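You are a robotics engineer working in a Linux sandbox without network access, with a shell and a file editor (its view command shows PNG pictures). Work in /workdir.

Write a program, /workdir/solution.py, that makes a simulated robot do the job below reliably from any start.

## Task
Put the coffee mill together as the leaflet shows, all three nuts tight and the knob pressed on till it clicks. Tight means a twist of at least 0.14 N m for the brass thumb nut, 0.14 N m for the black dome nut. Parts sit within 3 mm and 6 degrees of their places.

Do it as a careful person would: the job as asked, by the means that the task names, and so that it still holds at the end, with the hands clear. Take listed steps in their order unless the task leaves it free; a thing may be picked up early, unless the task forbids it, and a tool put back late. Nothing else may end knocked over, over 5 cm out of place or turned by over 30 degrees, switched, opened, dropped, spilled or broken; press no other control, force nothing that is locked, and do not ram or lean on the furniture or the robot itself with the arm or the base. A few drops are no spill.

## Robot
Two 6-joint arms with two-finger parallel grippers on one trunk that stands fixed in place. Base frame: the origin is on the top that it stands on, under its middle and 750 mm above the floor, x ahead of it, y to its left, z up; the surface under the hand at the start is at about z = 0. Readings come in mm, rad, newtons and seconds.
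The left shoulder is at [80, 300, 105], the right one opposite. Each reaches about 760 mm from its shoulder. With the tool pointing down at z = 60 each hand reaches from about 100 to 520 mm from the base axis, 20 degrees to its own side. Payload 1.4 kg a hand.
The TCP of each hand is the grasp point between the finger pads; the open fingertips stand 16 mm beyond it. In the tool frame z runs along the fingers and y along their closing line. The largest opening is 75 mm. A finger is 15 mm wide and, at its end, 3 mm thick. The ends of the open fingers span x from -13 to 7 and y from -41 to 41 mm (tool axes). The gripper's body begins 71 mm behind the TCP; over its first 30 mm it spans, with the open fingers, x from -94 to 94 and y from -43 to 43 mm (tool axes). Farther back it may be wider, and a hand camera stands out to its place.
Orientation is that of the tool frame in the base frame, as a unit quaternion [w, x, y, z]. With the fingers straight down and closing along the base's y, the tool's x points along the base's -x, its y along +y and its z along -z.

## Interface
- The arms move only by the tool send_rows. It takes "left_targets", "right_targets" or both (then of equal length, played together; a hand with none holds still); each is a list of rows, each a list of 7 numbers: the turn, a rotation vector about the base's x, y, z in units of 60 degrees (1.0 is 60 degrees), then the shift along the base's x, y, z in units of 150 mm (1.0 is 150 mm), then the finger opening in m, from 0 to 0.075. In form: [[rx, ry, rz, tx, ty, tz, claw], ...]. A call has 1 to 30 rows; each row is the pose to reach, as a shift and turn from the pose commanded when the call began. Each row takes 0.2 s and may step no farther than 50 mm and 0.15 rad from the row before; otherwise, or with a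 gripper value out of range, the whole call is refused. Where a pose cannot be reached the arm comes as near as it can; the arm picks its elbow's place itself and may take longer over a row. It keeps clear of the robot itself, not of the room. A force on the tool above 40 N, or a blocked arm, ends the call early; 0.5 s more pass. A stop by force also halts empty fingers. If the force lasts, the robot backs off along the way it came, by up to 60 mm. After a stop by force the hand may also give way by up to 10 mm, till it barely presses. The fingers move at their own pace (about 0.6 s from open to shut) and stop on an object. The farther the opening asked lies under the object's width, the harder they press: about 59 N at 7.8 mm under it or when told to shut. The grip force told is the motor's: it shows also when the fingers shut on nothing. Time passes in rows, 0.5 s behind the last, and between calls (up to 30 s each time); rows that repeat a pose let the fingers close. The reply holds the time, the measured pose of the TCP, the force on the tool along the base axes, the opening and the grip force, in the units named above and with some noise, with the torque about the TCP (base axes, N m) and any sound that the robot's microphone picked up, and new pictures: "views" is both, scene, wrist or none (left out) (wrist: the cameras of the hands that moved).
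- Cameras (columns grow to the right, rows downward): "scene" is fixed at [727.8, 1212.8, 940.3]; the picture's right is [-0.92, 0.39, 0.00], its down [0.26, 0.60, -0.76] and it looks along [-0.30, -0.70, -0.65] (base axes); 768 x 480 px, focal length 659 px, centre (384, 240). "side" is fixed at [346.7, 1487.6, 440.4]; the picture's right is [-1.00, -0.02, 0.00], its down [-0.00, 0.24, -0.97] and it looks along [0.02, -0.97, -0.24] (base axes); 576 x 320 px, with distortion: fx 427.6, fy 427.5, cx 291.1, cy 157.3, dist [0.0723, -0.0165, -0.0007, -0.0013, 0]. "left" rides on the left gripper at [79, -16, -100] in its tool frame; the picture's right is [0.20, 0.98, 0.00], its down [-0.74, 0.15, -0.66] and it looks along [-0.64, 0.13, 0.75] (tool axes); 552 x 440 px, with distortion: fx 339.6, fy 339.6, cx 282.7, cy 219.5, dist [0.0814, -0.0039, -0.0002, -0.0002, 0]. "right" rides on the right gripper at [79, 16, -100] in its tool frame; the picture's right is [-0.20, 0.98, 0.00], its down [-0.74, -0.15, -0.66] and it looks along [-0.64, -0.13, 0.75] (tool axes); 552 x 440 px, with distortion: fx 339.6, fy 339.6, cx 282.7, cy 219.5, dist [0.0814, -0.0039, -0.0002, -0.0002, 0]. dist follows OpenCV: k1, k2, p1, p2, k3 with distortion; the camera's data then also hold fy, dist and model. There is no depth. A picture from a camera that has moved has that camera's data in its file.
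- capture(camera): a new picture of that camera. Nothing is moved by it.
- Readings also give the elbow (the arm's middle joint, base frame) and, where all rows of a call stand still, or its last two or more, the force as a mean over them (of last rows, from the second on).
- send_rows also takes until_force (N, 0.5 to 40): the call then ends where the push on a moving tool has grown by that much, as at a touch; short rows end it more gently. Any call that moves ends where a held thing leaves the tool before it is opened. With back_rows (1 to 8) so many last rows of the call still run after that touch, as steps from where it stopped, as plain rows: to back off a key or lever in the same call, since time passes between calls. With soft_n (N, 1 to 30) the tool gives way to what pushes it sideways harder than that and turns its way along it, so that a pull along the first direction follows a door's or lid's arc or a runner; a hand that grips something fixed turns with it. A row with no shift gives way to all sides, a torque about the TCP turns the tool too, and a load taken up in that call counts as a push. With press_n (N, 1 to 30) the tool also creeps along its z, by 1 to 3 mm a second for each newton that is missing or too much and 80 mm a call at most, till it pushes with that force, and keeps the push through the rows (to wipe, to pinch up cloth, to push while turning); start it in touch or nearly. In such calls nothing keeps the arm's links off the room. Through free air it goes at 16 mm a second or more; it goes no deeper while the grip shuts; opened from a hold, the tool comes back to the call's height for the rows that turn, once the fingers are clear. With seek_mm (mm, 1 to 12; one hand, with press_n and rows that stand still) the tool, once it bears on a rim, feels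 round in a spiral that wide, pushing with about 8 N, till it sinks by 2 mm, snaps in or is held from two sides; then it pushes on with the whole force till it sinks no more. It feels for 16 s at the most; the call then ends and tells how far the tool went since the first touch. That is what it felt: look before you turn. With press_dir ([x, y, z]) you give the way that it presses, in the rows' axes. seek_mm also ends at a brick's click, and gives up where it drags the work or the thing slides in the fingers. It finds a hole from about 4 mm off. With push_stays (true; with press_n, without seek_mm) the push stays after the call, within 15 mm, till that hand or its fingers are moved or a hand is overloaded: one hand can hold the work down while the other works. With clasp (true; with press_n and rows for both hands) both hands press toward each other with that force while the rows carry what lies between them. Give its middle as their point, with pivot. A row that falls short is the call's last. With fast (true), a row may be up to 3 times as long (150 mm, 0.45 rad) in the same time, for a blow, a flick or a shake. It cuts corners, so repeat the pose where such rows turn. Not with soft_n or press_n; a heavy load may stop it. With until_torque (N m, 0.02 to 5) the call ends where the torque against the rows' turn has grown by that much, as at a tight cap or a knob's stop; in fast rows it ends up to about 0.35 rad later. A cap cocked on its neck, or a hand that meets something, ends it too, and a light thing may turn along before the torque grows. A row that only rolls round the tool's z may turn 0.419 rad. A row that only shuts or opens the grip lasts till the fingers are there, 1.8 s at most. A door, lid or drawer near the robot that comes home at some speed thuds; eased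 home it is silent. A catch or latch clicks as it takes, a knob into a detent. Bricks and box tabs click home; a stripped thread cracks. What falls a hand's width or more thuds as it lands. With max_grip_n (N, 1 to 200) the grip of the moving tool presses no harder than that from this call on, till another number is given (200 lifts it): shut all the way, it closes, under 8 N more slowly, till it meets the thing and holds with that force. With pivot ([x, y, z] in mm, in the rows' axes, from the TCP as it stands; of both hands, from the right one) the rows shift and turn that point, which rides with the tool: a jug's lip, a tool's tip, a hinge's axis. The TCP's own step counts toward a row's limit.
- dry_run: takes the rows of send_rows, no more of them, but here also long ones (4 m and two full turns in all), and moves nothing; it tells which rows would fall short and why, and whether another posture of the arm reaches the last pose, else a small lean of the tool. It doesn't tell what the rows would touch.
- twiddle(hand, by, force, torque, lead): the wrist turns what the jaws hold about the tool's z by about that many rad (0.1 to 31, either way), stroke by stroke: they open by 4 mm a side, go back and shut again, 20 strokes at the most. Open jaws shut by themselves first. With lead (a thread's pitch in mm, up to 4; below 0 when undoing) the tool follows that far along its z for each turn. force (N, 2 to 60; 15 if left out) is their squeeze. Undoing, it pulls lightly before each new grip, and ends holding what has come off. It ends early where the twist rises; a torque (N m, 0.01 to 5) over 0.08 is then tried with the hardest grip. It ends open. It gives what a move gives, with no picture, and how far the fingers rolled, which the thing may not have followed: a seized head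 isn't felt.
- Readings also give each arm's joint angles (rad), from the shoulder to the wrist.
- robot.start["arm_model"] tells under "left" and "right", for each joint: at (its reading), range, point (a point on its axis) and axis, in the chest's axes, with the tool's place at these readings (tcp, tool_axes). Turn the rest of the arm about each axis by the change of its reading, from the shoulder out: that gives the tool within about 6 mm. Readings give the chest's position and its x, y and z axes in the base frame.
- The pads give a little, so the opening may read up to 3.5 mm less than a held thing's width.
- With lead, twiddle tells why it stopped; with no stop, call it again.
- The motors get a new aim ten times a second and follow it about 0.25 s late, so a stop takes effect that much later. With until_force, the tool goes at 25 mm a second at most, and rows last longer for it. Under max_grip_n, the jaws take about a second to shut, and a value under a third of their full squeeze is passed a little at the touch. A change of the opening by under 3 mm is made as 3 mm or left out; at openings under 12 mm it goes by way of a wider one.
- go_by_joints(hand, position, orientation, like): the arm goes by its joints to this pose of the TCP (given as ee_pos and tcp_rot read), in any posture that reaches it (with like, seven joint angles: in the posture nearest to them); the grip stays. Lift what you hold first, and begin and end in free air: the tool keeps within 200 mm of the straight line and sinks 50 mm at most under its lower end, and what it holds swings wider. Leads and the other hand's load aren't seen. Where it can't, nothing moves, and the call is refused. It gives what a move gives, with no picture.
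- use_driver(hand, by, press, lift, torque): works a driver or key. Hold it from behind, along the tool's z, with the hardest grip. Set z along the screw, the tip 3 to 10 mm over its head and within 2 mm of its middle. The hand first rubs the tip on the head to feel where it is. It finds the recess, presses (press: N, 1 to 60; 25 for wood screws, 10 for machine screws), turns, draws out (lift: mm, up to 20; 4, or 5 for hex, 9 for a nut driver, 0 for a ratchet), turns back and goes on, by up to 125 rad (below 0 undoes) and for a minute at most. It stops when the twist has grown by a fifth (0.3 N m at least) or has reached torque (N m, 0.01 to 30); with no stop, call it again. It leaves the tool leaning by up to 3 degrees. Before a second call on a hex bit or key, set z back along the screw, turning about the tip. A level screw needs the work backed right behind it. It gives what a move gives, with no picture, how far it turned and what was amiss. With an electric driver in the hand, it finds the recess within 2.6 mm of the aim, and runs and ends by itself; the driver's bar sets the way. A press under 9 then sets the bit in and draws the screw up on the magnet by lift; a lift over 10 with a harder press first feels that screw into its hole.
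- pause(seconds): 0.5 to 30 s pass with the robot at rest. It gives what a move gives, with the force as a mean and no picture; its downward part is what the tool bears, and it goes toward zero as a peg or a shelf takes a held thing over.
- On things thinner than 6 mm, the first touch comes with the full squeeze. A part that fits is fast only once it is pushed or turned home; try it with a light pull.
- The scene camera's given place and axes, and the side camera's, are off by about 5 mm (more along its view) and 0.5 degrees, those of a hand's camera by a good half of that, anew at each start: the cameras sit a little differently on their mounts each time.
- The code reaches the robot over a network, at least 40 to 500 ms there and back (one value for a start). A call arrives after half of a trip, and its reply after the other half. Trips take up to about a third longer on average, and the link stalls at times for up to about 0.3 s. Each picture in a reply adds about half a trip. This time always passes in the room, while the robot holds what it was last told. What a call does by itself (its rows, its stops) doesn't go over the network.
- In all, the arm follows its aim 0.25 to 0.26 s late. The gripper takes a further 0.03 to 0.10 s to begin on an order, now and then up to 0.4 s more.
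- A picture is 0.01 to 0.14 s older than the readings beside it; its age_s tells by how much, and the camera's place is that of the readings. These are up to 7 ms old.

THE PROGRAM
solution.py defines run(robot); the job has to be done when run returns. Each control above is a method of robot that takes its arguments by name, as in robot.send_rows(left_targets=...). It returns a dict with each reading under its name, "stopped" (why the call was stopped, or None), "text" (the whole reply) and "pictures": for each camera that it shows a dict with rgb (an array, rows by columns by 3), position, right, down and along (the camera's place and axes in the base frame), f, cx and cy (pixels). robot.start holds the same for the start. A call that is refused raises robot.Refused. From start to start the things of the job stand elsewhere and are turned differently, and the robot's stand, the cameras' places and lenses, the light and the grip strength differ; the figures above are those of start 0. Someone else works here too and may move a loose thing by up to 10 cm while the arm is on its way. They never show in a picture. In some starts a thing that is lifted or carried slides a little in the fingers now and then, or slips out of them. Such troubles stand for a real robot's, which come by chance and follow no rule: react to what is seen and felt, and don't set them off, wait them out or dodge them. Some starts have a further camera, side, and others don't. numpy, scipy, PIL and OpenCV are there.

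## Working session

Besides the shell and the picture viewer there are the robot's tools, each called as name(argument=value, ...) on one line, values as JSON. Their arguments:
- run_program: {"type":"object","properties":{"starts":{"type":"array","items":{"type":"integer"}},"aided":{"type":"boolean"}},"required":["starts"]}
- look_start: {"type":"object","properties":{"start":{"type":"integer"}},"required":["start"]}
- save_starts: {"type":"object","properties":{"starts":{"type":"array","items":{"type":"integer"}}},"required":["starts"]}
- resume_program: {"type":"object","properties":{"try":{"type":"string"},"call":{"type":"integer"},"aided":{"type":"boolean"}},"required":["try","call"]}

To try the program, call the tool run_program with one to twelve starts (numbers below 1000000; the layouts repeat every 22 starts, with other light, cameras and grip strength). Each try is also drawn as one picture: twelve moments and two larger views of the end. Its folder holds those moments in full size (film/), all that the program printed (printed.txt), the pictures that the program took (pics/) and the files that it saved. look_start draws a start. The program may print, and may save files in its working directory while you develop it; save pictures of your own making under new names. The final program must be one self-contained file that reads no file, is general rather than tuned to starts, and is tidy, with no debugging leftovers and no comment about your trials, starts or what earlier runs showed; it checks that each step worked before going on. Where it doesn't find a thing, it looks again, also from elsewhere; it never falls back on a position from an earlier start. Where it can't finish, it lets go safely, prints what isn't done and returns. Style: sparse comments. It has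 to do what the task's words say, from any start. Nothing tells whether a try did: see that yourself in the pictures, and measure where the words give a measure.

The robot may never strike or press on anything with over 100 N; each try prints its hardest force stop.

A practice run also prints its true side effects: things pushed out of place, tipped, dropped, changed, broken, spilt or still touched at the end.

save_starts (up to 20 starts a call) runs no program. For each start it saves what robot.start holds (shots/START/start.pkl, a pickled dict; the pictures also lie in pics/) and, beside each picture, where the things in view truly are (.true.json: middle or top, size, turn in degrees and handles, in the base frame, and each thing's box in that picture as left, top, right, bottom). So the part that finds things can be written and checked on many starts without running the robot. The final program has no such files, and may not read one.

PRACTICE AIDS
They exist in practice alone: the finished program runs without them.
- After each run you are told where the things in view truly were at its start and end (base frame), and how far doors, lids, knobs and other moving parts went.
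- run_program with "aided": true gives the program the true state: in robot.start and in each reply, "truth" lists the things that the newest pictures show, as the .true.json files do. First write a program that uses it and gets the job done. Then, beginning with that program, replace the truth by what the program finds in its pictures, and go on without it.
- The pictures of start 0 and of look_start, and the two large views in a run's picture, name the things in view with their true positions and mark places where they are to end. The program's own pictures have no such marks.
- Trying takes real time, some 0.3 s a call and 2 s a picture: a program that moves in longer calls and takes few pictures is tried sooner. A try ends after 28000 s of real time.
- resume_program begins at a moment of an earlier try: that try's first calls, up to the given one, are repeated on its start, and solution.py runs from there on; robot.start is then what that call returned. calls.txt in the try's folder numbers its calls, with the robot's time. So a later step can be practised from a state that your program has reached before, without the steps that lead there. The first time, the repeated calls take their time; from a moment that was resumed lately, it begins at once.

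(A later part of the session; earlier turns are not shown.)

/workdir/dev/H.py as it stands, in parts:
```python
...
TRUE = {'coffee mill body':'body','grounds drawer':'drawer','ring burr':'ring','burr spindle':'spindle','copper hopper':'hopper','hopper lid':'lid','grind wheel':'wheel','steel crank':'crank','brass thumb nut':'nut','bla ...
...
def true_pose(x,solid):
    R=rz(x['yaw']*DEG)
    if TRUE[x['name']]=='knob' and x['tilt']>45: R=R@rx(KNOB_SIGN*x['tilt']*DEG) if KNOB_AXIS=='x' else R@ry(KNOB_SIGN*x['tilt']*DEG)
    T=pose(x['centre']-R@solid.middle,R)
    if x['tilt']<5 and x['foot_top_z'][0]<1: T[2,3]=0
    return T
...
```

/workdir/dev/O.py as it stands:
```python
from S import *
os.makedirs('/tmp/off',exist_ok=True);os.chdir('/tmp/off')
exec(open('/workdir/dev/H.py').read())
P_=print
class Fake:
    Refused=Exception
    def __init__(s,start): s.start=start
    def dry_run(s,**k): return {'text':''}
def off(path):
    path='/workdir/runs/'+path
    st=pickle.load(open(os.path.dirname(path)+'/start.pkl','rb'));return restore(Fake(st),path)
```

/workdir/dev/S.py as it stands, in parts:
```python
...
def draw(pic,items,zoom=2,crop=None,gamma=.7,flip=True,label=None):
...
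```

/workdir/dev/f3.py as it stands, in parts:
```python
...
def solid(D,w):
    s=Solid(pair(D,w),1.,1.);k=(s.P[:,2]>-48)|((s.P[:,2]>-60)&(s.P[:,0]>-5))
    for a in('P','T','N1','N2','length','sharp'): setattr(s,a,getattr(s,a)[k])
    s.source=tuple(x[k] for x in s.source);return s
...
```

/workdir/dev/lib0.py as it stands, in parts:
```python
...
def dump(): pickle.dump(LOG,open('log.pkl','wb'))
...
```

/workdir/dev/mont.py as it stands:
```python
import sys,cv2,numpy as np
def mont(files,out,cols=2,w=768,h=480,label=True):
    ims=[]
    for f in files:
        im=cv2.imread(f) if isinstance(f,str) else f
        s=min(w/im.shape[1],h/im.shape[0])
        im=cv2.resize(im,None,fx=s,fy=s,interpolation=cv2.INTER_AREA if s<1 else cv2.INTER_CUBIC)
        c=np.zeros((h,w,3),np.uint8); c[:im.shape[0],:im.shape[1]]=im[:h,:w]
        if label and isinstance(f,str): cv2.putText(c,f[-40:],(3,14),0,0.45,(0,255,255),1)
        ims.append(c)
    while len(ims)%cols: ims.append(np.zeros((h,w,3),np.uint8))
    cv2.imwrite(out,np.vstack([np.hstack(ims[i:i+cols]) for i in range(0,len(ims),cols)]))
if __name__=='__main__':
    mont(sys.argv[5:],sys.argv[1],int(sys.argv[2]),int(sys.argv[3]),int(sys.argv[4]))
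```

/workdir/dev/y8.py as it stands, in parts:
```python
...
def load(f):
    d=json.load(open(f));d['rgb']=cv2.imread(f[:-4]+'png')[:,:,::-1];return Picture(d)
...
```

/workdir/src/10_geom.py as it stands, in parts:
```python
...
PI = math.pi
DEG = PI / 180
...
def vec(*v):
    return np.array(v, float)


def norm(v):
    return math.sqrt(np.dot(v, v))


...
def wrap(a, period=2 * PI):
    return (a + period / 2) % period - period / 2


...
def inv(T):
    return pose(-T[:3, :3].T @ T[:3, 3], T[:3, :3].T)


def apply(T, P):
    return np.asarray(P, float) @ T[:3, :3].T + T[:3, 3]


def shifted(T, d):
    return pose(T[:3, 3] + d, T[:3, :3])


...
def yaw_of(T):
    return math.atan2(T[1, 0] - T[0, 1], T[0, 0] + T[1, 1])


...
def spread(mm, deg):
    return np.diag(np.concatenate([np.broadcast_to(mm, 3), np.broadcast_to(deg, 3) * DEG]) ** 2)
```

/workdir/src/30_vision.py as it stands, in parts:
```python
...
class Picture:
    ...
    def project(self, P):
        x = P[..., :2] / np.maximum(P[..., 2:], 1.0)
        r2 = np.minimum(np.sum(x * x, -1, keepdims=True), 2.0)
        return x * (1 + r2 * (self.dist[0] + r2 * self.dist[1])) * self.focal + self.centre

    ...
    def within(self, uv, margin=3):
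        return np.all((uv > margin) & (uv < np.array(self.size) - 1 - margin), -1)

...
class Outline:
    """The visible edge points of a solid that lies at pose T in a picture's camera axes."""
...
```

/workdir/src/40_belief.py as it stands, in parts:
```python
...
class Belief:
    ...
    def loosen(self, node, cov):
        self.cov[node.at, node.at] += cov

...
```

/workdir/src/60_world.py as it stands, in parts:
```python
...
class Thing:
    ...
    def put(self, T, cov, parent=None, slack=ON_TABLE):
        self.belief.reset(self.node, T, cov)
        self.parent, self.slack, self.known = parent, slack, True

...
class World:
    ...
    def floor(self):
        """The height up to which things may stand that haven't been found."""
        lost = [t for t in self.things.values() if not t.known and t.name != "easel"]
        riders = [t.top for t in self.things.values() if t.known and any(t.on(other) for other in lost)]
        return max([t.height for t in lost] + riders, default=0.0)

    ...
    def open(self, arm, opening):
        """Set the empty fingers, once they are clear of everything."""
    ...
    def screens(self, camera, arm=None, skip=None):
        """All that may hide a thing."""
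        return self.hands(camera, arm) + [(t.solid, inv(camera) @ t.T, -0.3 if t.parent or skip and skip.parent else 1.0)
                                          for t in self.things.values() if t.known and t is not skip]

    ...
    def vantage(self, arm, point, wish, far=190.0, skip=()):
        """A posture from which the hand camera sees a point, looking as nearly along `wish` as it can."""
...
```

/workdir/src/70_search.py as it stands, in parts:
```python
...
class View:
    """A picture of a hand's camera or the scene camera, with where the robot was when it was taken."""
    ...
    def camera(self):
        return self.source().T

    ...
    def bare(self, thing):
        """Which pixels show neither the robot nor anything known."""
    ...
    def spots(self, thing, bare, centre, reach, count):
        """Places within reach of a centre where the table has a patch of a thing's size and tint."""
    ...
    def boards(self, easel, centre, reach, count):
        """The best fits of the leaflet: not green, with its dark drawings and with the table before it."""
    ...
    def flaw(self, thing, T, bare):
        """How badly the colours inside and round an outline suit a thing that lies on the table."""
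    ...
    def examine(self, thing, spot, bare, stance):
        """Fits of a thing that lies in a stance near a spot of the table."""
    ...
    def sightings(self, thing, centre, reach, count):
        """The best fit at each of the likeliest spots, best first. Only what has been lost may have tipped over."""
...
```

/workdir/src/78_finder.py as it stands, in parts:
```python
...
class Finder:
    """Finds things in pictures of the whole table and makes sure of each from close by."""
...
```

```bash
cd /workdir/dev && cat > g3.py <<'E'
from O import *
import collections
for run,p,far in (('029_start241',vec(193,201,6),235),('029_start241',vec(254,45,12),240),('029_start245',vec(242,-61,12),240)):
    w=off(run+'/ck_survey.pkl');w.table=None
    for arm in w.arms: arm.q=arm.rest
    for arm in w.arms:
        C=collections.Counter();s0=arm.solve;r0=w.room
        def solve(*a):
            q=s0(*a);C['solve',q is not None]+=1;return q
        def room(a,path,*k):
            r=r0(a,path,*k);C['room',int(r//20*20)]+=1;return r
        arm.solve,w.room=solve,room
        t=time.time();q=w.vantage(arm,p,vec(.4,0,-1),far);print(run,p,arm.name,w.floor(),q,dict(C),time.time()-t)
        arm.solve,w.room=s0,r0
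E
OMP_NUM_THREADS=1 python g3.py
```

```text
029_start241 [193. 201.   6.] left 119.0 [-0.46 -0.44  2.03  1.45 -0.23  0.45] {('solve', False): 9, ('solve', True): 5, ('room', 0): 3, ('room', -20): 1, ('room', 20): 1} 0.06081676483154297
029_start241 [193. 201.   6.] right 119.0 [ 1.21  0.57  0.98  1.33  0.16 -1.77] {('solve', True): 5, ('room', 0): 3, ('room', -20): 1, ('room', 20): 1} 0.03787398338317871
029_start241 [254.  45.  12.] left 119.0 [-0.79  0.16  1.58  1.42 -0.09  0.78] {('solve', True): 4, ('room', 0): 4} 0.04548048973083496
029_start241 [254.  45.  12.] right 119.0 [ 0.93  0.35  1.27  1.44  0.16 -1.11] {('solve', True): 7, ('room', 0): 5, ('room', -20): 1, ('room', 20): 1} 0.042816877365112305
029_start245 [242. -61.  12.] left 23.2 [-0.98  0.32  1.4   1.23 -0.13  1.22] {('solve', True): 1, ('room', 60): 1} 0.05535292625427246
029_start245 [242. -61.  12.] right 23.2 [ 0.85  0.21  1.55  1.39  0.04 -0.63] {('solve', True): 1, ('room', 40): 1} 0.0273284912109375
```

```bash
cd /workdir && ls runs/029_start241/pics | grep png | head -22 | tr '\n' ' '; ls runs/029_start241/o | head -14 | tr '\n' ' '; grep -n "crank" runs/029_start245/log.txt | head -3 | cut -c1-200;  ls runs/029_start245/o | head -14 | tr '\n' ' '; grep -E "NOTHING.*drawer" runs/029_start250/log.txt | head -2 | cut -c1-200; ls runs/029_start250/o | head -8 | tr '\n' ' '; sed -n 75,207p src/30_vision.py
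```

```text
000_left.png 000_right.png 000_scene.png 000_side.png 009_scene.png 012_left.png 015_left.png 018_left.png 021_left.png 024_left.png 027_left.png 030_left.png 033_left.png 037_left.png 040_left.png 044_scene.png 048_scene.png 052_left.png 056_left.png 059_left.png 063_right.png 068_right.png 0009.jpg 0013.jpg 0015.jpg 0017.jpg 0019.jpg 0021.jpg 0026.jpg 0028.jpg 0040.jpg 0053.jpg 0062.jpg 0077.jpg 0080.jpg 0126.jpg 15:  inspect ('NOTHING', 'crank', array([243., -60.,  11.]), (array([ 1.,  1., -1.]), -135.0, 0), 23)
16:  inspect ('NOTHING', 'crank', array([243., -60.,  11.]), (array([ 1.,  1., -1.]), -135.0, 0), 23)
17:  inspect ('NOTHING', 'crank', array([ 30., 265.,  11.]), (array([-212.,  326.,   -1.]), -135.0, 0), 26)
0009.jpg 0011.jpg 0020.jpg 0023.jpg 0029.jpg 0031.jpg 0033.jpg 0036.jpg 0039.jpg 0042.jpg 0050.jpg 0059.jpg 0061.jpg 0072.jpg   inspect ('NOTHING', 'drawer', array([408., 223.,  22.]), (array([10., 15.,  1.]), -157.0, 0), 11)
  inspect ('NOTHING', 'drawer', array([403., 206.,  22.]), (array([ 5., -2.,  1.]), -157.0, 0), 32)
0009.jpg 0011.jpg 0017.jpg 0020.jpg 0022.jpg 0024.jpg 0026.jpg 0029.jpg         C = apply(T, self.P)
        uv = self.pic.project(C)
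        along = (self.pic.project(C + 0.1 * self.T @ T[:3, :3].T) - uv) * 10
        return uv, unit(along)[:, ::-1] * [1, -1], np.linalg.norm(along, axis=1)

    def slide(self, T, reach, slack):
        """How well the outline meets edges for every shift of up to `reach` pixels."""
        uv, normal, _ = self.place(T)
        maps = self.pic.edge_maps(slack)
        bins = np.round(np.arctan2(normal[:, 1], normal[:, 0]) * 12 / PI).astype(int) % 12
        n, (w, h) = 2 * reach + 1, self.pic.size
        score = np.zeros((n, n), np.float32)
        for (u, v), b, weight in zip(np.round(uv).astype(int) - reach, bins, self.weight):
            u0, v0, u1, v1 = max(u, 0), max(v, 0), min(u + n, w), min(v + n, h)
            if u1 > u0 and v1 > v0:
                score[v0 - v:v1 - v, u0 - u:u1 - u] += maps[b, v0:v1, u0:u1] * np.float32(weight)
        return score / max(self.shown, 1e-6)

    def edges_near(self, uv, normal, reach):
        """Offsets and strengths of the edges that cross each point's normal."""
        s = np.arange(-reach - 1, reach + 1.01, 0.5)
        side = normal[:, ::-1] * [1, -1]
        lines = [self.pic.sample(self.pic.tone, (uv + side * t)[:, None] + normal[:, None] * s[:, None])
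                 for t in (-1.5, 0, 1.5)]
        line = sum(lines) / 3
        g = np.sqrt(np.mean((line[:, 2:] - line[:, :-2]) ** 2, 2))
        askew = np.sqrt(np.mean((lines[2] - lines[0]) ** 2, 2))[:, 2:-2] / 3
        a, b, c = g[:, :-2], g[:, 1:-1], g[:, 2:]
        peak = (b >= a) & (b > c)
        offset = s[2:-2] + 0.25 * (a - c) / np.minimum(a - 2 * b + c, -1e-9) * peak
        return offset, peak * b ** 2 / (b ** 2 + FAINT ** 2) * np.exp(-(askew / (0.45 * b + 0.004)) ** 2)

    def equations(self, T, width):
        """Jacobian, offsets and weights of the points against their best edges."""
        uv, normal, _ = self.place(T)
        offset, strength = self.edges_near(uv, normal, math.ceil(2.5 * width))
        liking = strength * np.exp(-0.5 * (offset / width) ** 2)
        best = liking.argmax(1)[:, None]
        offset, liking = (np.take_along_axis(a, best, 1)[:, 0] for a in (offset, liking))
        C = apply(T, self.P)
        g = np.stack([np.sum((self.pic.project(C + 0.05 * a) - uv) * normal, 1) * 20 for a in T[:3, :3].T], 1)
        return np.hstack([g, np.cross(self.P, g)]), offset, liking


class Fit:
    """A solid's pose in camera axes, refined on the edges from a start pose under a prior."""

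    def __init__(self, pic, solid, start, prior, cov, screens=(), widths=(4, 2.5, 1.5, 1.0)):
        self.solid, self.focal = solid, pic.focal[0]
        self.T, self.score, self.shown, self.part, self.info = start, 0.0, 0.0, 0.0, np.zeros((6, 6))
        self.surprise = 0.0
        stiff = np.linalg.inv(cov)
        for n, width in enumerate(widths):
            if n % 2 == 0:
                self.outline = line = Outline(pic, solid, self.T, screens)
                if len(line.P) < 6:
                    return
            for _ in range(3):
                J, offset, liking = line.equations(self.T, width)
                w = line.weight * liking / (liking + 0.15) / (12 * (0.4 * width) ** 2)
                self.info, pull = J.T @ (J * w[:, None]), J.T @ (w * offset)
                d = np.linalg.solve(self.info + stiff, pull + stiff @ twist(self.T, prior))
                self.T, self.pull = step(self.T, d), pull - self.info @ d
        self.score = float(line.weight @ liking / line.shown)
        self.shown, self.part = line.shown, min(1.0, line.shown / line.whole)
        d = twist(prior, self.T)
        self.surprise = float(d @ stiff @ d)

    def blunted(self):
        """The fit's information and pull, allowing for the flaws of model and lens."""
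        middle = apply(self.T, self.outline.P.mean(0))
        far, size = norm(middle), self.outline.P.std(0).max() * 2 + 1
        pixel, ray = far / self.focal, self.T[:3, :3].T @ unit(middle)
        flaw = 0.002 + (0.15 + 0.2 * pixel) / size
        cov = spread(0.08 + 0.25 * pixel, flaw / DEG)
        cov[:3, :3] += np.outer(ray, ray) * (far * flaw) ** 2
        A = adjoint(pose(self.outline.P.mean(0)))
        cov = A @ cov @ A.T
        cov[5, 5] += 1e3 * (self.solid.turns == 0)
        soften = np.linalg.inv(np.eye(6) + self.info @ cov)
        info = soften @ self.info
        return (info + info.T) / 2, soften @ self.pull


def peaks(score, count, apart=3):
    top = score >= cv2.dilate(score, np.ones((2 * apart + 1,) * 2))
    v, u = np.nonzero(top)
    order = np.argsort(-score[v, u])[:count]
    return [(score[v[i], u[i]], vec(u[i], v[i]) - len(score) // 2) for i in order]




def locate(pic, solid, T, cov, screens, rng):
    """The best fit of a solid that is expected at T, with this covariance; None where it is out of sight."""
    middle = apply(T, solid.middle)
    if middle[2] < 20:
        return None
    screens = [(other, at, grow) for other, at, grow in screens if overlaps(solid, T, other, at)]
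    line = Outline(pic, solid, T, screens, 200)
    if len(line.P) < 8 or line.shown < 0.12 * line.whole:
        return None
    P = line.P[::max(1, len(line.P) // 20)]
    uv = pic.project(apply(T, P))
    J = np.stack([(pic.project(apply(step(T, 1e-3 * a), P)) - uv) * 1e3 for a in np.eye(6)], 2)
    H = J.mean(0)
    S = H @ cov @ H.T + np.eye(2)
    gain = cov @ H.T @ np.linalg.inv(S)
    rest = cov - gain @ H @ cov
    blur = math.sqrt(np.einsum("nij,jk,nik->", J, rest, J) / len(P))
    reach = min(70, math.ceil(3 * math.sqrt(np.linalg.eigvalsh(S)[1])))
    values, axes = np.linalg.eigh(rest)
    starts = []
    for k in range(min(24, 1 + int(max(blur - 2, 0) ** 2))):
        d = axes @ (np.sqrt(np.maximum(values, 0)) * rng.normal(size=6)) * (k > 0)
        line = Outline(pic, solid, step(T, d), screens, 150) if k else line
        for score, shift in peaks(line.slide(step(T, d), reach, 1 if blur < 1.5 else 2), 3):
            starts.append((score - 0.006 * shift @ np.linalg.solve(S, shift), step(T, d + gain @ shift)))
    starts.sort(key=lambda s: -s[0])
    starts = [T] + [start for score, start in starts[:4] if score > 0.7 * starts[0][0]]
    widths = (4, 2.5, 1.5, 1.0) if blur > 1.5 else (2.5, 1.5, 1.2, 1.0)
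    fits = [f for f in (Fit(pic, solid, start, T, cov, screens, widths) for start in starts) if f.shown]
    return max(fits, key=lambda f: f.score - 0.004 * f.surprise, default=None)


def overlaps(solid, T, other, at):
    a, b = apply(T, solid.middle), apply(at, other.middle)
    if norm(b) - other.radius > norm(a) + solid.radius:
        return False
    span = sum(math.asin(min(1, r / norm(c))) if r < norm(c) else PI for r, c in ((solid.radius, a), (other.radius, b)))
    return math.acos(min(1, max(-1, unit(a) @ unit(b)))) < span
```

```bash
cd /workdir && python dev/mont.py /tmp/m.png 2 700 560 runs/029_start241/o/0017.jpg runs/029_start241/o/0019.jpg runs/029_start245/o/0023.jpg runs/029_start250/o/0011.jpg
```

```text
(no output)
```

View /tmp/m.png

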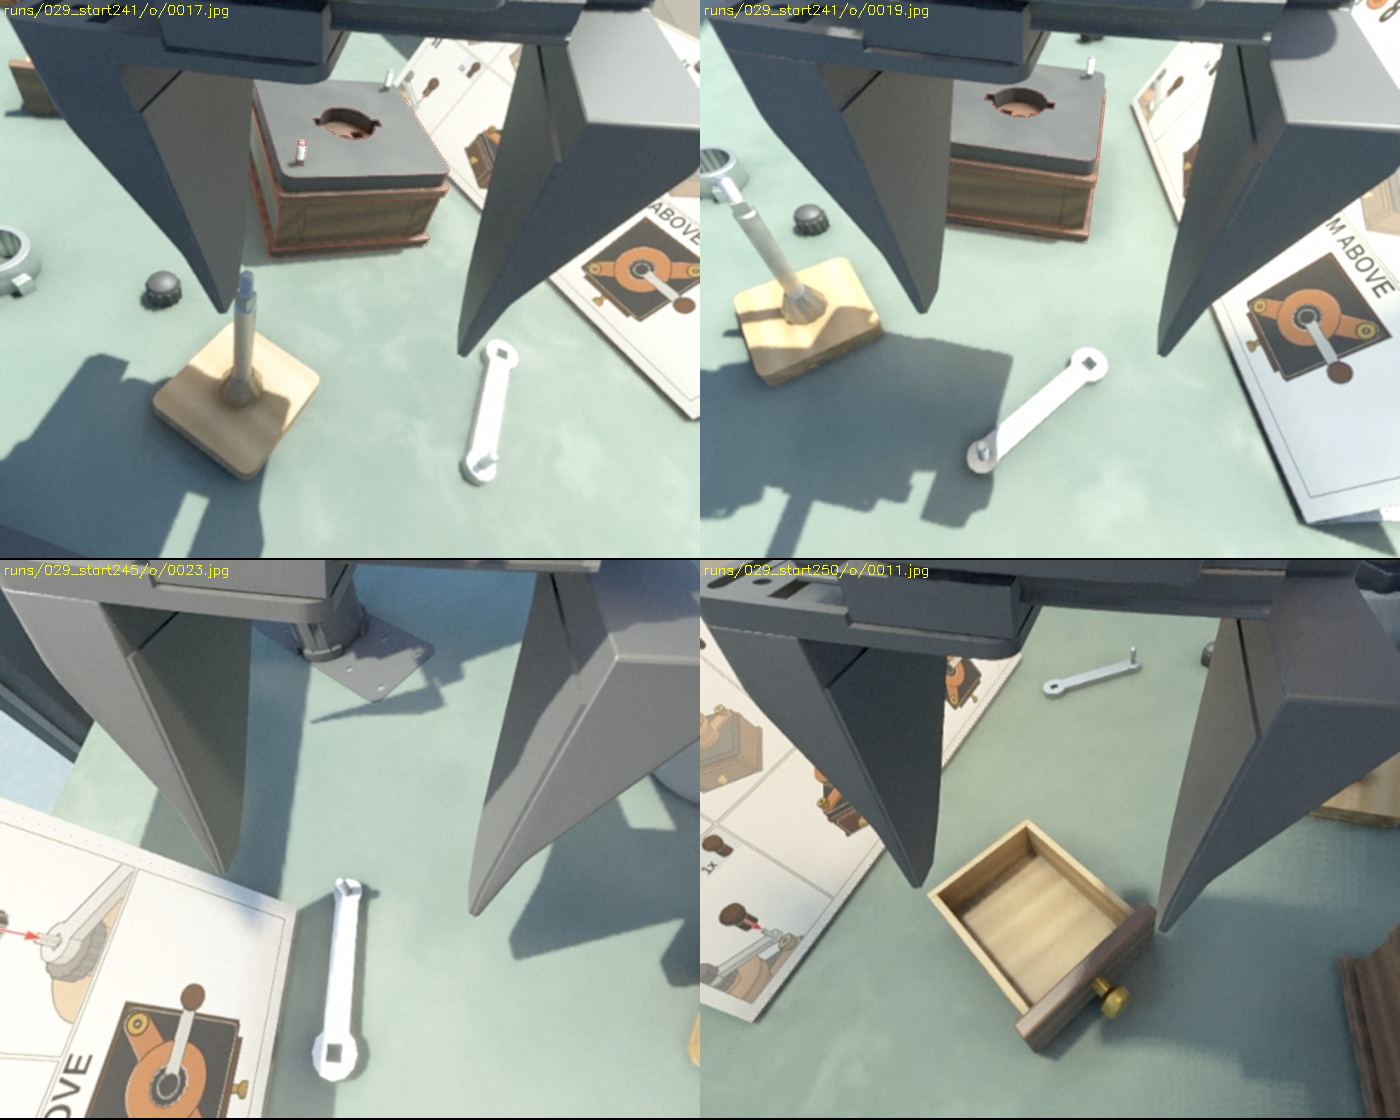

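```bash
cd /workdir/dev && cat > V.py <<'E'
from O import *
import json,re,layouts
def pictures(run):
    """yield call number, camera name, Picture, arms' q"""
    d='/workdir/runs/'+run
    calls=[int(l.split()[0]) for l in open(d+'/calls.txt') if 'capture' in l]
    files=sorted(f for f in os.listdir(d+'/pics') if f.endswith('.png') and not f.startswith('000'))
    files.sort(key=lambda f:int(f.split('_')[0]))
    A=pickle.load(open(d+'/arm.pkl','rb'))
    for n,f in zip(calls,files):
        j=json.load(open(d+'/pics/'+f[:-3]+'json'));j['rgb']=cv2.imread(d+'/pics/'+f)[:,:,::-1]
        qs={a[1]:a[5] for a in A if a[0]<=n}
        yield n,f.split('_')[1][:-4],Picture(j),qs
def complete(w,layout):
    for x in layouts.LAY[layout]:
        n=TRUE.get(x['name'])
        if n in w.things and not w[n].known: w[n].put(shifted(true_pose(x,w[n].solid),(6,0,0)),spread(5,3))
def setq(w,qs):
    for a in w.arms: a.q=a.visited=qs.get(a.name,a.q);a.width=75
E
cat > g4.py <<'E'
from V import *
for run,n0,name in (('029_start241',17,'block'),('029_start241',19,'crank'),('029_start245',23,'crank'),('029_start250',11,'drawer')):
    w=off(run+'/ck_survey.pkl');complete(w,int(run[-3:])%22)
    for n,c,pic,qs in pictures(run):
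        if n==n0: break
    setq(w,qs);t=w[name];spot=t.middle;t.known=False;w['spindle'].known=False
    v=View(w,pic,w.left if c=='left' else w.right);bare=v.bare(t)
    print(run,name,spot,'spots',v.spots(t,bare,spot,70,3))
    for s in v.spots(t,bare,spot,70,3)+[spot[:2]]:
        for f in v.examine(t,s,bare,t.solid.stances[0]): print('  ',s,apply(f.place,t.solid.middle),'yaw %.0f sc %.2f sur %.1f part %.2f flaw %.2f worth %.2f'%(yaw_of(f.place)/DEG,f.score,f.surprise,f.part,v.flaw(t,f.T,bare),f.worth))
E
OMP_NUM_THREADS=1 python g4.py
```

```text
029_start241 block [193. 202.   7.] spots [array([214.88, 188.88])]
   [214.88 188.88] [192.73 201.6   10.8 ] yaw 75 sc 0.63 sur 29.1 part 1.00 flaw 0.23 worth 0.11
   [214.88 188.88] [192.75 201.7   10.79] yaw 75 sc 0.64 sur 30.1 part 1.00 flaw 0.23 worth 0.11
   [214.88 188.88] [183.47 203.91   9.13] yaw -12 sc 0.38 sur 6.2 part 1.00 flaw 0.21 worth 0.10
   [214.88 188.88] [185.82 204.26   7.71] yaw 75 sc 0.41 sur 3.8 part 1.00 flaw 0.19 worth 0.18
   [193. 202.] [195.62 201.69   7.64] yaw 75 sc 0.82 sur 0.6 part 1.00 flaw 0.24 worth 0.58
   [193. 202.] [195.62 201.69   7.63] yaw 75 sc 0.82 sur 0.7 part 1.00 flaw 0.23 worth 0.58
   [193. 202.] [172.35 205.75   9.57] yaw 4 sc 0.22 sur 4.2 part 1.00 flaw 0.27 worth -0.10
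   [193. 202.] [188.6  203.73   7.61] yaw 74 sc 0.38 sur 8.9 part 1.00 flaw 0.20 worth 0.10
029_start241 crank [251.   50.   11.6] spots [array([286.8 ,  42.84]), array([252.43,  45.7 ]), array([238.11, -14.44])]
   [286.8   42.84] [260.02  48.38   7.43] yaw 174 sc 0.52 sur 17.6 part 1.00 flaw 0.06 worth 0.28
   [286.8   42.84] [247.55  48.45  12.23] yaw 173 sc 0.45 sur 10.8 part 1.00 flaw 0.07 worth 0.27
   [286.8   42.84] [245.76  48.35  12.06] yaw -6 sc 0.47 sur 0.7 part 1.00 flaw 0.05 worth 0.42
   [286.8   42.84] [253.47  47.29  12.91] yaw -8 sc 0.43 sur 1.7 part 1.00 flaw 0.05 worth 0.37
   [252.43  45.7 ] [253.65  48.07  10.76] yaw 173 sc 0.63 sur 15.4 part 1.00 flaw 0.06 worth 0.41
   [252.43  45.7 ] [251.87  47.88  11.5 ] yaw -8 sc 0.43 sur 1.0 part 1.00 flaw 0.04 worth 0.38
   [252.43  45.7 ] [253.67  48.04  10.81] yaw 173 sc 0.63 sur 15.8 part 1.00 flaw 0.06 worth 0.41
   [252.43  45.7 ] [245.8   48.65  11.37] yaw -6 sc 0.46 sur 2.1 part 1.00 flaw 0.05 worth 0.39
   [238.11 -14.44] [242.07  22.61  11.33] yaw -41 sc 0.11 sur 0.2 part 1.00 flaw 0.27 worth -0.16
   [238.11 -14.44] [237.15  18.    11.  ] yaw -53 sc 0.11 sur 0.4 part 1.00 flaw 0.25 worth -0.14
   [238.11 -14.44] [242.77  24.06  10.4 ] yaw 139 sc 0.15 sur 0.8 part 1.00 flaw 0.28 worth -0.14
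   [238.11 -14.44] [240.62  28.41  11.92] yaw 7 sc 0.08 sur 0.4 part 1.00 flaw 0.30 worth -0.22
   [251.  50.] [253.65  48.07  10.77] yaw 173 sc 0.63 sur 14.6 part 1.00 flaw 0.06 worth 0.42
   [251.  50.] [253.66  48.04  10.81] yaw 173 sc 0.63 sur 15.8 part 1.00 flaw 0.06 worth 0.41
   [251.  50.] [251.81  47.81  11.76] yaw -8 sc 0.43 sur 0.9 part 1.00 flaw 0.05 worth 0.38
   [251.  50.] [245.88  48.75  11.08] yaw -6 sc 0.45 sur 3.0 part 1.00 flaw 0.05 worth 0.37
029_start245 crank [248.  -61.   11.6] spots [array([215.07, -82.48]), array([275.21, -28.07]), array([ 246.57, -113.98])]
   [215.07 -82.48] [243.08 -61.8    9.7 ] yaw 47 sc 0.40 sur 11.1 part 1.00 flaw 0.01 worth 0.28
   [215.07 -82.48] [239.42 -67.92   5.42] yaw -134 sc 0.39 sur 30.6 part 1.00 flaw 0.03 worth 0.05
   [215.07 -82.48] [243.75 -60.94  10.22] yaw -135 sc 0.56 sur 29.0 part 1.00 flaw 0.00 worth 0.27
   [215.07 -82.48] [232.74 -71.99  10.05] yaw 44 sc 0.35 sur 11.8 part 1.00 flaw 0.04 worth 0.19
   [275.21 -28.07] [254.74 -49.81   9.84] yaw -133 sc 0.32 sur 5.4 part 0.97 flaw 0.05 worth 0.22
   [275.21 -28.07] [256.6  -46.49  11.88] yaw 49 sc 0.24 sur 1.5 part 0.93 flaw 0.04 worth 0.18
   [275.21 -28.07] [255.87 -50.71   6.44] yaw -135 sc 0.31 sur 22.5 part 0.97 flaw 0.05 worth 0.03
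   [275.21 -28.07] [256.58 -49.37  11.24] yaw 40 sc 0.22 sur 1.2 part 0.96 flaw 0.04 worth 0.17
   [ 246.57 -113.98] [239.16 -67.69   6.31] yaw -134 sc 0.38 sur 27.1 part 1.00 flaw 0.03 worth 0.08
   [ 246.57 -113.98] [238.85 -67.49   7.15] yaw 45 sc 0.40 sur 24.5 part 1.00 flaw 0.03 worth 0.12
   [ 246.57 -113.98] [238.01 -66.39  11.19] yaw -135 sc 0.35 sur 16.6 part 1.00 flaw 0.03 worth 0.16
   [ 246.57 -113.98] [241.81 -59.69  14.22] yaw 52 sc 0.23 sur 6.1 part 1.00 flaw 0.04 worth 0.13
   [248. -61.] [243.7  -60.93  10.34] yaw -135 sc 0.56 sur 27.5 part 1.00 flaw 0.00 worth 0.29
   [248. -61.] [243.08 -61.81   9.71] yaw 47 sc 0.41 sur 11.2 part 1.00 flaw 0.01 worth 0.28
   [248. -61.] [243.74 -60.94  10.22] yaw -135 sc 0.56 sur 28.9 part 1.00 flaw 0.00 worth 0.27
   [248. -61.] [239.1  -66.86   7.29] yaw 44 sc 0.36 sur 12.0 part 1.00 flaw 0.03 worth 0.21
029_start250 drawer [405.14 206.66  20.76] spots [array([411.61, 187.26])]
   [411.61 187.26] [406.05 205.79  21.71] yaw -159 sc 0.79 sur 1.4 part 0.99 flaw 0.09 worth 0.69
   [411.61 187.26] [412.34 189.42  21.11] yaw 21 sc 0.61 sur 0.7 part 1.00 flaw 0.08 worth 0.52
   [411.61 187.26] [401.85 215.86  20.9 ] yaw -158 sc 0.53 sur 3.5 part 0.97 flaw 0.08 worth 0.41
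   [411.61 187.26] [405.59 202.08  14.18] yaw 110 sc 0.33 sur 76.6 part 0.95 flaw 0.14 worth -0.58
   [405.14 206.66] [406.06 205.77  21.73] yaw -159 sc 0.80 sur 1.5 part 0.99 flaw 0.09 worth 0.70
   [405.14 206.66] [412.34 189.42  21.12] yaw 21 sc 0.60 sur 0.7 part 1.00 flaw 0.08 worth 0.52
   [405.14 206.66] [406.08 205.82  21.82] yaw -159 sc 0.79 sur 2.3 part 0.99 flaw 0.09 worth 0.68
   [405.14 206.66] [402.9  207.63  13.39] yaw 110 sc 0.37 sur 57.3 part 0.94 flaw 0.14 worth -0.34
```

```bash
cd /workdir && cat src/40_belief.py; sed -n 1,12p runs/029_start250/log.txt | cut -c1-200
```

```text
# ---------------------------------------------------------------- what is believed, and how surely

NODES = 44


class Uncertain:
    """A pose together with how it depends on the errors of all nodes."""

    def __init__(self, T, J=None):
        self.T, self.J = T, np.zeros((6, 6 * NODES)) if J is None else J

    def __matmul__(self, other):
        if isinstance(other, Uncertain):
            return Uncertain(self.T @ other.T, adjoint(inv(other.T)) @ self.J + other.J)
        return Uncertain(self.T @ other, adjoint(inv(other)) @ self.J)

    def inverse(self):
        return Uncertain(inv(self.T), -adjoint(self.T) @ self.J)


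class Node:
    def __init__(self, index):
        self.at, self.T, self.total = slice(6 * index, 6 * index + 6), np.eye(4), np.zeros(6)

    def value(self):
        U = Uncertain(self.T)
        U.J[:, self.at] = np.eye(6)
        return U


class Belief:
    """A Kalman filter over poses: the links of both arms, the cameras and all things."""

    def __init__(self):
        self.nodes, self.cov = [], np.zeros((6 * NODES, 6 * NODES))

    def add(self, cov, T=None):
        node = Node(len(self.nodes))
        self.nodes.append(node)
        self.reset(node, node.T if T is None else T, cov)
        return node

    def reset(self, node, T, cov):
        self.assign(node, Uncertain(T))
        self.loosen(node, cov)

    def assign(self, node, U):
        rows = U.J @ self.cov
        node.T, self.cov[node.at], self.cov[:, node.at] = U.T, rows, rows.T
        self.cov[node.at, node.at] = rows @ U.J.T

    def loosen(self, node, cov):
        self.cov[node.at, node.at] += cov

    def fade(self, node, keep, cov):
        U = node.value()
        self.assign(node, Uncertain(step(np.eye(4), keep * twist(np.eye(4), node.T)), keep * U.J))
        self.loosen(node, (1 - keep ** 2) * cov)

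    def spread(self, U):
        return U.J @ self.cov @ U.J.T

    def surprise(self, U, T, info, pull=0.0):
        S = self.spread(U)
        g = pull + info @ twist(U.T, T)
        return float(g @ np.linalg.pinv(info + info @ S @ info, 1e-12, True) @ g)

    def update(self, U, T, info, pull=0.0):
        """Take in that U was measured as T, with this information matrix."""
        across = self.cov @ U.J.T
        gain = across @ np.linalg.inv(np.eye(6) + info @ U.J @ across)
        change = gain @ (pull + info @ twist(U.T, T))
        self.cov -= gain @ info @ across.T
        self.cov = (self.cov + self.cov.T) / 2
        for node in self.nodes:
            node.T, node.total = step(node.T, change[node.at]), node.total + change[node.at]

    def tell(self, U, T, mm, deg):
        self.update(U, T, np.diag(1 / np.diag(spread(mm, deg))))


  note ('easel', 'worth 0.93', array([554., -12., 131.]), 'yaw -135 tilt 0', None)
  note ('body', 'worth 0.76', array([221., 372.,  46.]), 'yaw -33 tilt 0', (array([ 5., -3., -1.]), 149.0, 0))
   see#9 body FAILED 0.41 p1.00 [-8.1 21.8  5.2  0.4  0.3 -0.5]
   see#11 easel s0.83 p0.12 inn [25.3  9.  -3.5 -0.1 -0.3  2.9] 
  inspect ('NOTHING', 'drawer', array([408., 223.,  22.]), (array([10., 15.,  1.]), -157.0, 0), 11)
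  note ('hopper', 'worth 0.71', array([545., 614.,  23.]), 'yaw 116 tilt 0', (array([10.,  2., -0.]), 119.0, 0))
   see#9 hopper s0.74 p0.92 inn [  5.1 -11.9   5.1  -0.2  -0.2   2.5] 
  note ('lid', 'worth 0.75', array([  20., -123.,    7.]), 'yaw 3 tilt 0', (array([ 4., -2., -0.]), -40.0, 0))
   see#9 lid s0.89 p1.00 inn [-16.7   3.7   0.6   0.1   0.   -0.6] 
  note ('block', 'worth 0.82', array([162., 176.,   7.]), 'yaw 47 tilt 0', (array([10.,  8.,  0.]), -129.0, 0))
   see#20 spindle s0.52 p0.80 inn [ 0.4  0.  -0.4 -0.4 -0.7  1.5] 
   see#9 block s0.77 p0.97 inn [-13.7   2.3   0.7   0.   -0.1   3. ] 
```

```bash
cd /workdir/dev && cat > g5.py <<'E'
from V import *
ims=[]
for run in ('029_start250','029_start241','029_start245','029_start256'):
    st=pickle.load(open(f'/workdir/runs/{run}/start.pkl','rb'));w=World(Fake(st))
    for n,c,pic,qs in pictures(run):
        if c=='scene': break
    setq(w,qs);v=View(w,pic);f=Finder(w);fits=v.boards(w['easel'],f.centre,560,8)
    print(run,[(round(x.worth,2),round(x.score,2),apply(x.place,w['easel'].solid.middle).round(0),round(yaw_of(x.place)/DEG)) for x in fits[:3]],[(x['centre'],x['yaw']) for x in layouts.LAY[int(run[-3:])%22] if x['name']=='leaflet'])
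    ims.append(draw(pic,[(w['easel'].solid,fits[0].T)],600,30,flip=False))
mont(ims,'/tmp/m.png',2,600,500)
E
OMP_NUM_THREADS=1 python g5.py; grep "see.*easel" ../runs/029_start250/log.txt | head; tail -1 ../runs/029_start250/log.txt
```

```text
029_start250 [(np.float32(0.93), 0.81, array([551., -26., 130.]), -135), (np.float32(0.88), 0.79, array([544., -25., 132.]), -135), (np.float32(0.88), 0.79, array([544., -25., 132.]), -135)] [([530.0, -30.0, 133.0], -131.0)]
029_start241 [(np.float32(1.11), 0.93, array([508., -12., 132.]), -133), (np.float32(1.1), 0.93, array([508., -12., 132.]), -133), (np.float32(1.1), 0.93, array([508., -12., 132.]), -133)] [([509.0, -3.0, 133.0], -133.0)]
029_start245 [(np.float32(0.93), 0.74, array([467., -31., 131.]), -137), (np.float32(0.85), 0.69, array([478., -24., 128.]), -137), (np.float32(0.75), 0.68, array([496., -13., 123.]), -138)] [([458.0, -35.0, 133.0], -136.0)]
029_start256 [(np.float64(1.09), 0.91, array([535., 350., 127.]), -97), (np.float64(1.09), 0.91, array([535., 350., 127.]), -97), (np.float64(1.09), 0.91, array([535., 350., 127.]), -97)] [([530.0, 362.0, 133.0], -97.0)]
   see#11 easel s0.83 p0.12 inn [25.3  9.  -3.5 -0.1 -0.3  2.9] 
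final bod[9 4] dra[ 7 -1] hop[18  2] lid[-4  1] blo[3 0] spi[3 0] cra[ 0 -2] rin[1 2] whe[0 0] kno[13  0] dom[ 0 -1] nut[12 -2] nut[11 -4]
```

View /tmp/m.png

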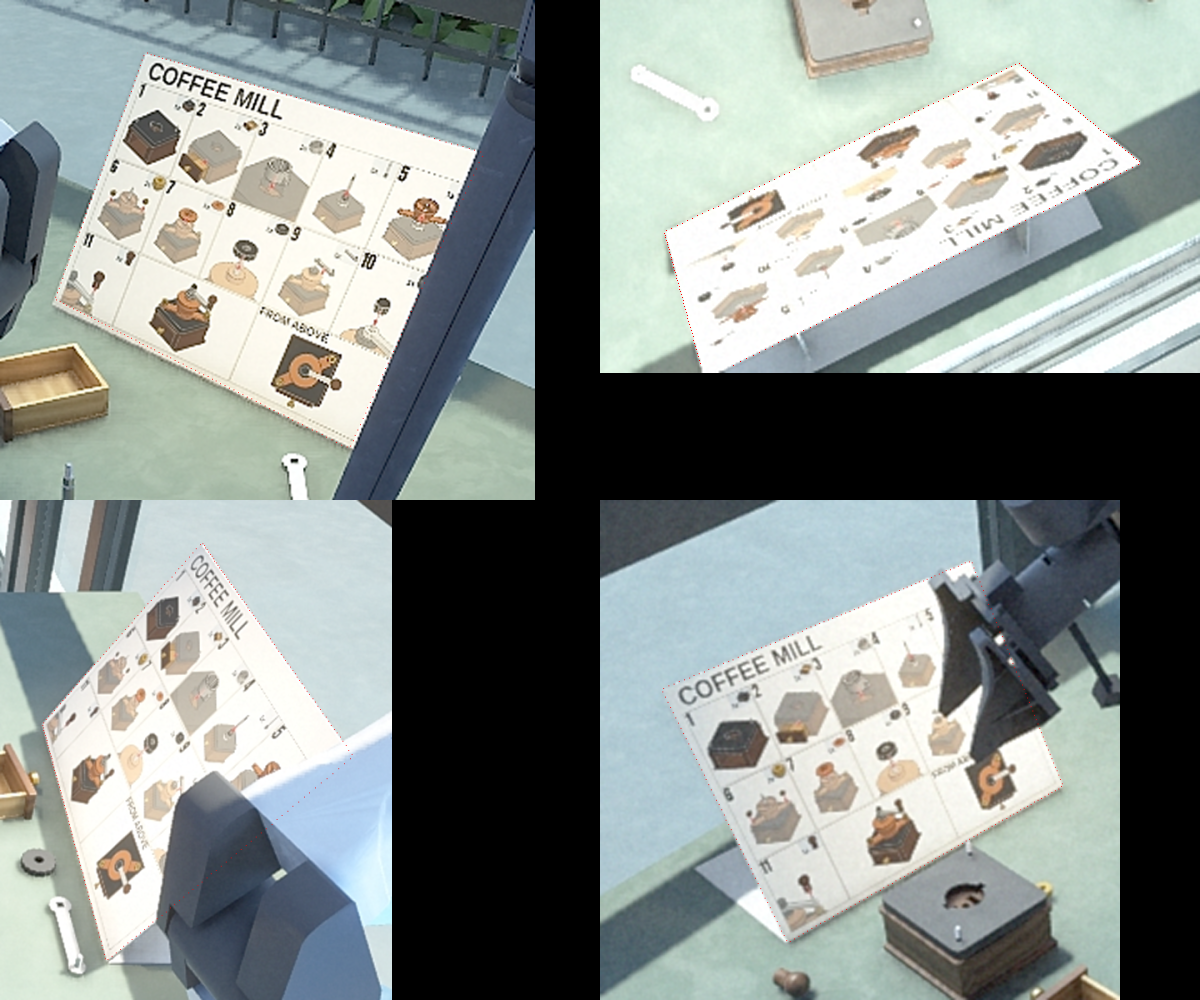

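```bash
cd /workdir/dev && cat > g6.py <<'E'
from V import *
# benchmark of close-up recognition: for each thing well in view, best worth of right kind at right place, and of wrong kinds
R=[];rng=np.random.default_rng(0)
runs=sys.argv[1:]
for run in runs:
    w=off(run+'/ck_survey.pkl');lay=int(run[-3:])%22
    for t in w.things.values():
        x=[x for x in layouts.LAY[lay] if TRUE.get(x['name'])==t.kind]
    complete(w,lay);F=Finder(w)
    for a in w.arms: w.belief.loosen(a.wander,spread(1.5,.5))
    for n,c,pic,qs in pictures(run):
        if c=='scene' or n>62: continue
        setq(w,qs);arm=w.left if c=='left' else w.right;cam=arm.camera().T
        for t in list(w.things.values()):
            if t.name in('easel','spindle'): continue
            C=apply(inv(cam),t.middle)
            if norm(C)>330+t.solid.radius or C[2]<50 or not pic.within(pic.project(C),40): continue
            o=Outline(pic,t.solid,inv(cam)@t.T,w.screens(cam,arm,t),100)
            if o.shown<.8*o.whole: continue
            mid,T=t.middle,t.T;t.known=False;sp=w['spindle'].known;w['spindle'].known=sp and t.name!='block'
            v=View(w,pic,arm);spot=mid+np.r_[rng.normal(size=2)*7,0];t0=time.time()
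            res={}
            for k in {o.kind:o for o in w.things.values() if o.name not in('easel','spindle') and .45<o.solid.radius/t.solid.radius<2.2}.values():
                k=t if k.kind==t.kind else k
                f=[f for f in v.sightings(k,spot,70,3) if norm(apply(f.place,k.solid.middle)-mid)<(12 if k is t else t.solid.radius)]
                if f: res[k.kind]=f[0]
            f=res.pop(t.kind,None);bad=max(res,key=lambda k:res[k].worth,default=None)
            yaw=f and t.solid.turns and wrap(yaw_of(f.place)-yaw_of(T),2*PI/max(t.solid.turns,2*(t.name=='body')))/DEG
            R.append((run[-3:],n,t.kind,f.worth if f else -1,bad,res[bad].worth if bad else -1,yaw or 0,f.score if f else 0,norm(C),time.time()-t0))
            t.known=True;w['spindle'].known=sp
pickle.dump(R,open('/tmp/g6_%s.pkl'%runs[0][-3:],'wb'))
E
cat > g7.py <<'E'
import pickle,numpy as np
R=pickle.load(open('/tmp/g6_241.pkl','rb'))+pickle.load(open('/tmp/g6_250.pkl','rb'))
for k in sorted({r[2] for r in R}):
    print('%-7s'%k,' '.join('%.2f%s%s'%(r[3],'!%s%.2f'%(r[4][:2],r[5]) if r[5]>max(r[3]-.05,.35) else '','y%d'%r[6] if abs(r[6])>12 else '') for r in sorted(R,key=lambda r:r[3]) if r[2]==k))
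print(len(R),'ok',sum(r[3]>.45 and r[3]>r[5] and abs(r[6])<12 for r in R),'wrong',sum(r[5]>max(.45,r[3]) or r[3]>.45 and abs(r[6])>12 for r in R),'time',np.mean([r[-1] for r in R]))
E
cat > g6.sh <<'E'
cd /workdir/dev; export OMP_NUM_THREADS=1
python g6.py 029_start241 029_start245 & python g6.py 029_start250 029_start256; wait; python g7.py
E
time bash g6.sh
```

```text
block   0.21 0.59 0.66 0.79 0.79 0.81 0.85 0.94
body    -1.00 -1.00 0.03y88 0.48y88 0.53 0.54 0.55y-89 0.64 0.67 0.68 0.73 0.74 0.76 0.76
crank   0.21y-178 0.40 0.44 0.58 0.61 0.75
dome    0.27 0.54 0.63 0.66 0.70 0.70 0.71 0.71 0.80 0.81 0.82 0.86 0.88
drawer  -1.00 0.65 0.65 0.71 0.73 0.73 0.76 0.77 0.78 0.79
hopper  0.52 0.54 0.61 0.61 0.67 0.74 0.80
knob    0.63 0.64 0.69 0.70 0.73
lid     0.58 0.62 0.65 0.72 0.75 0.83
nut     0.53 0.60 0.63 0.64 0.67 0.68 0.68 0.68 0.70 0.78 0.79 0.83
ring    0.18y-52 0.55 0.57 0.61 0.68y19 0.71 0.72 0.74 0.83
wheel   0.55 0.57 0.60 0.63 0.78
95 ok 82 wrong 3 time 1.6259341014058966
real	1m33.394s
user	2m31.639s
sys	0m1.454s
```

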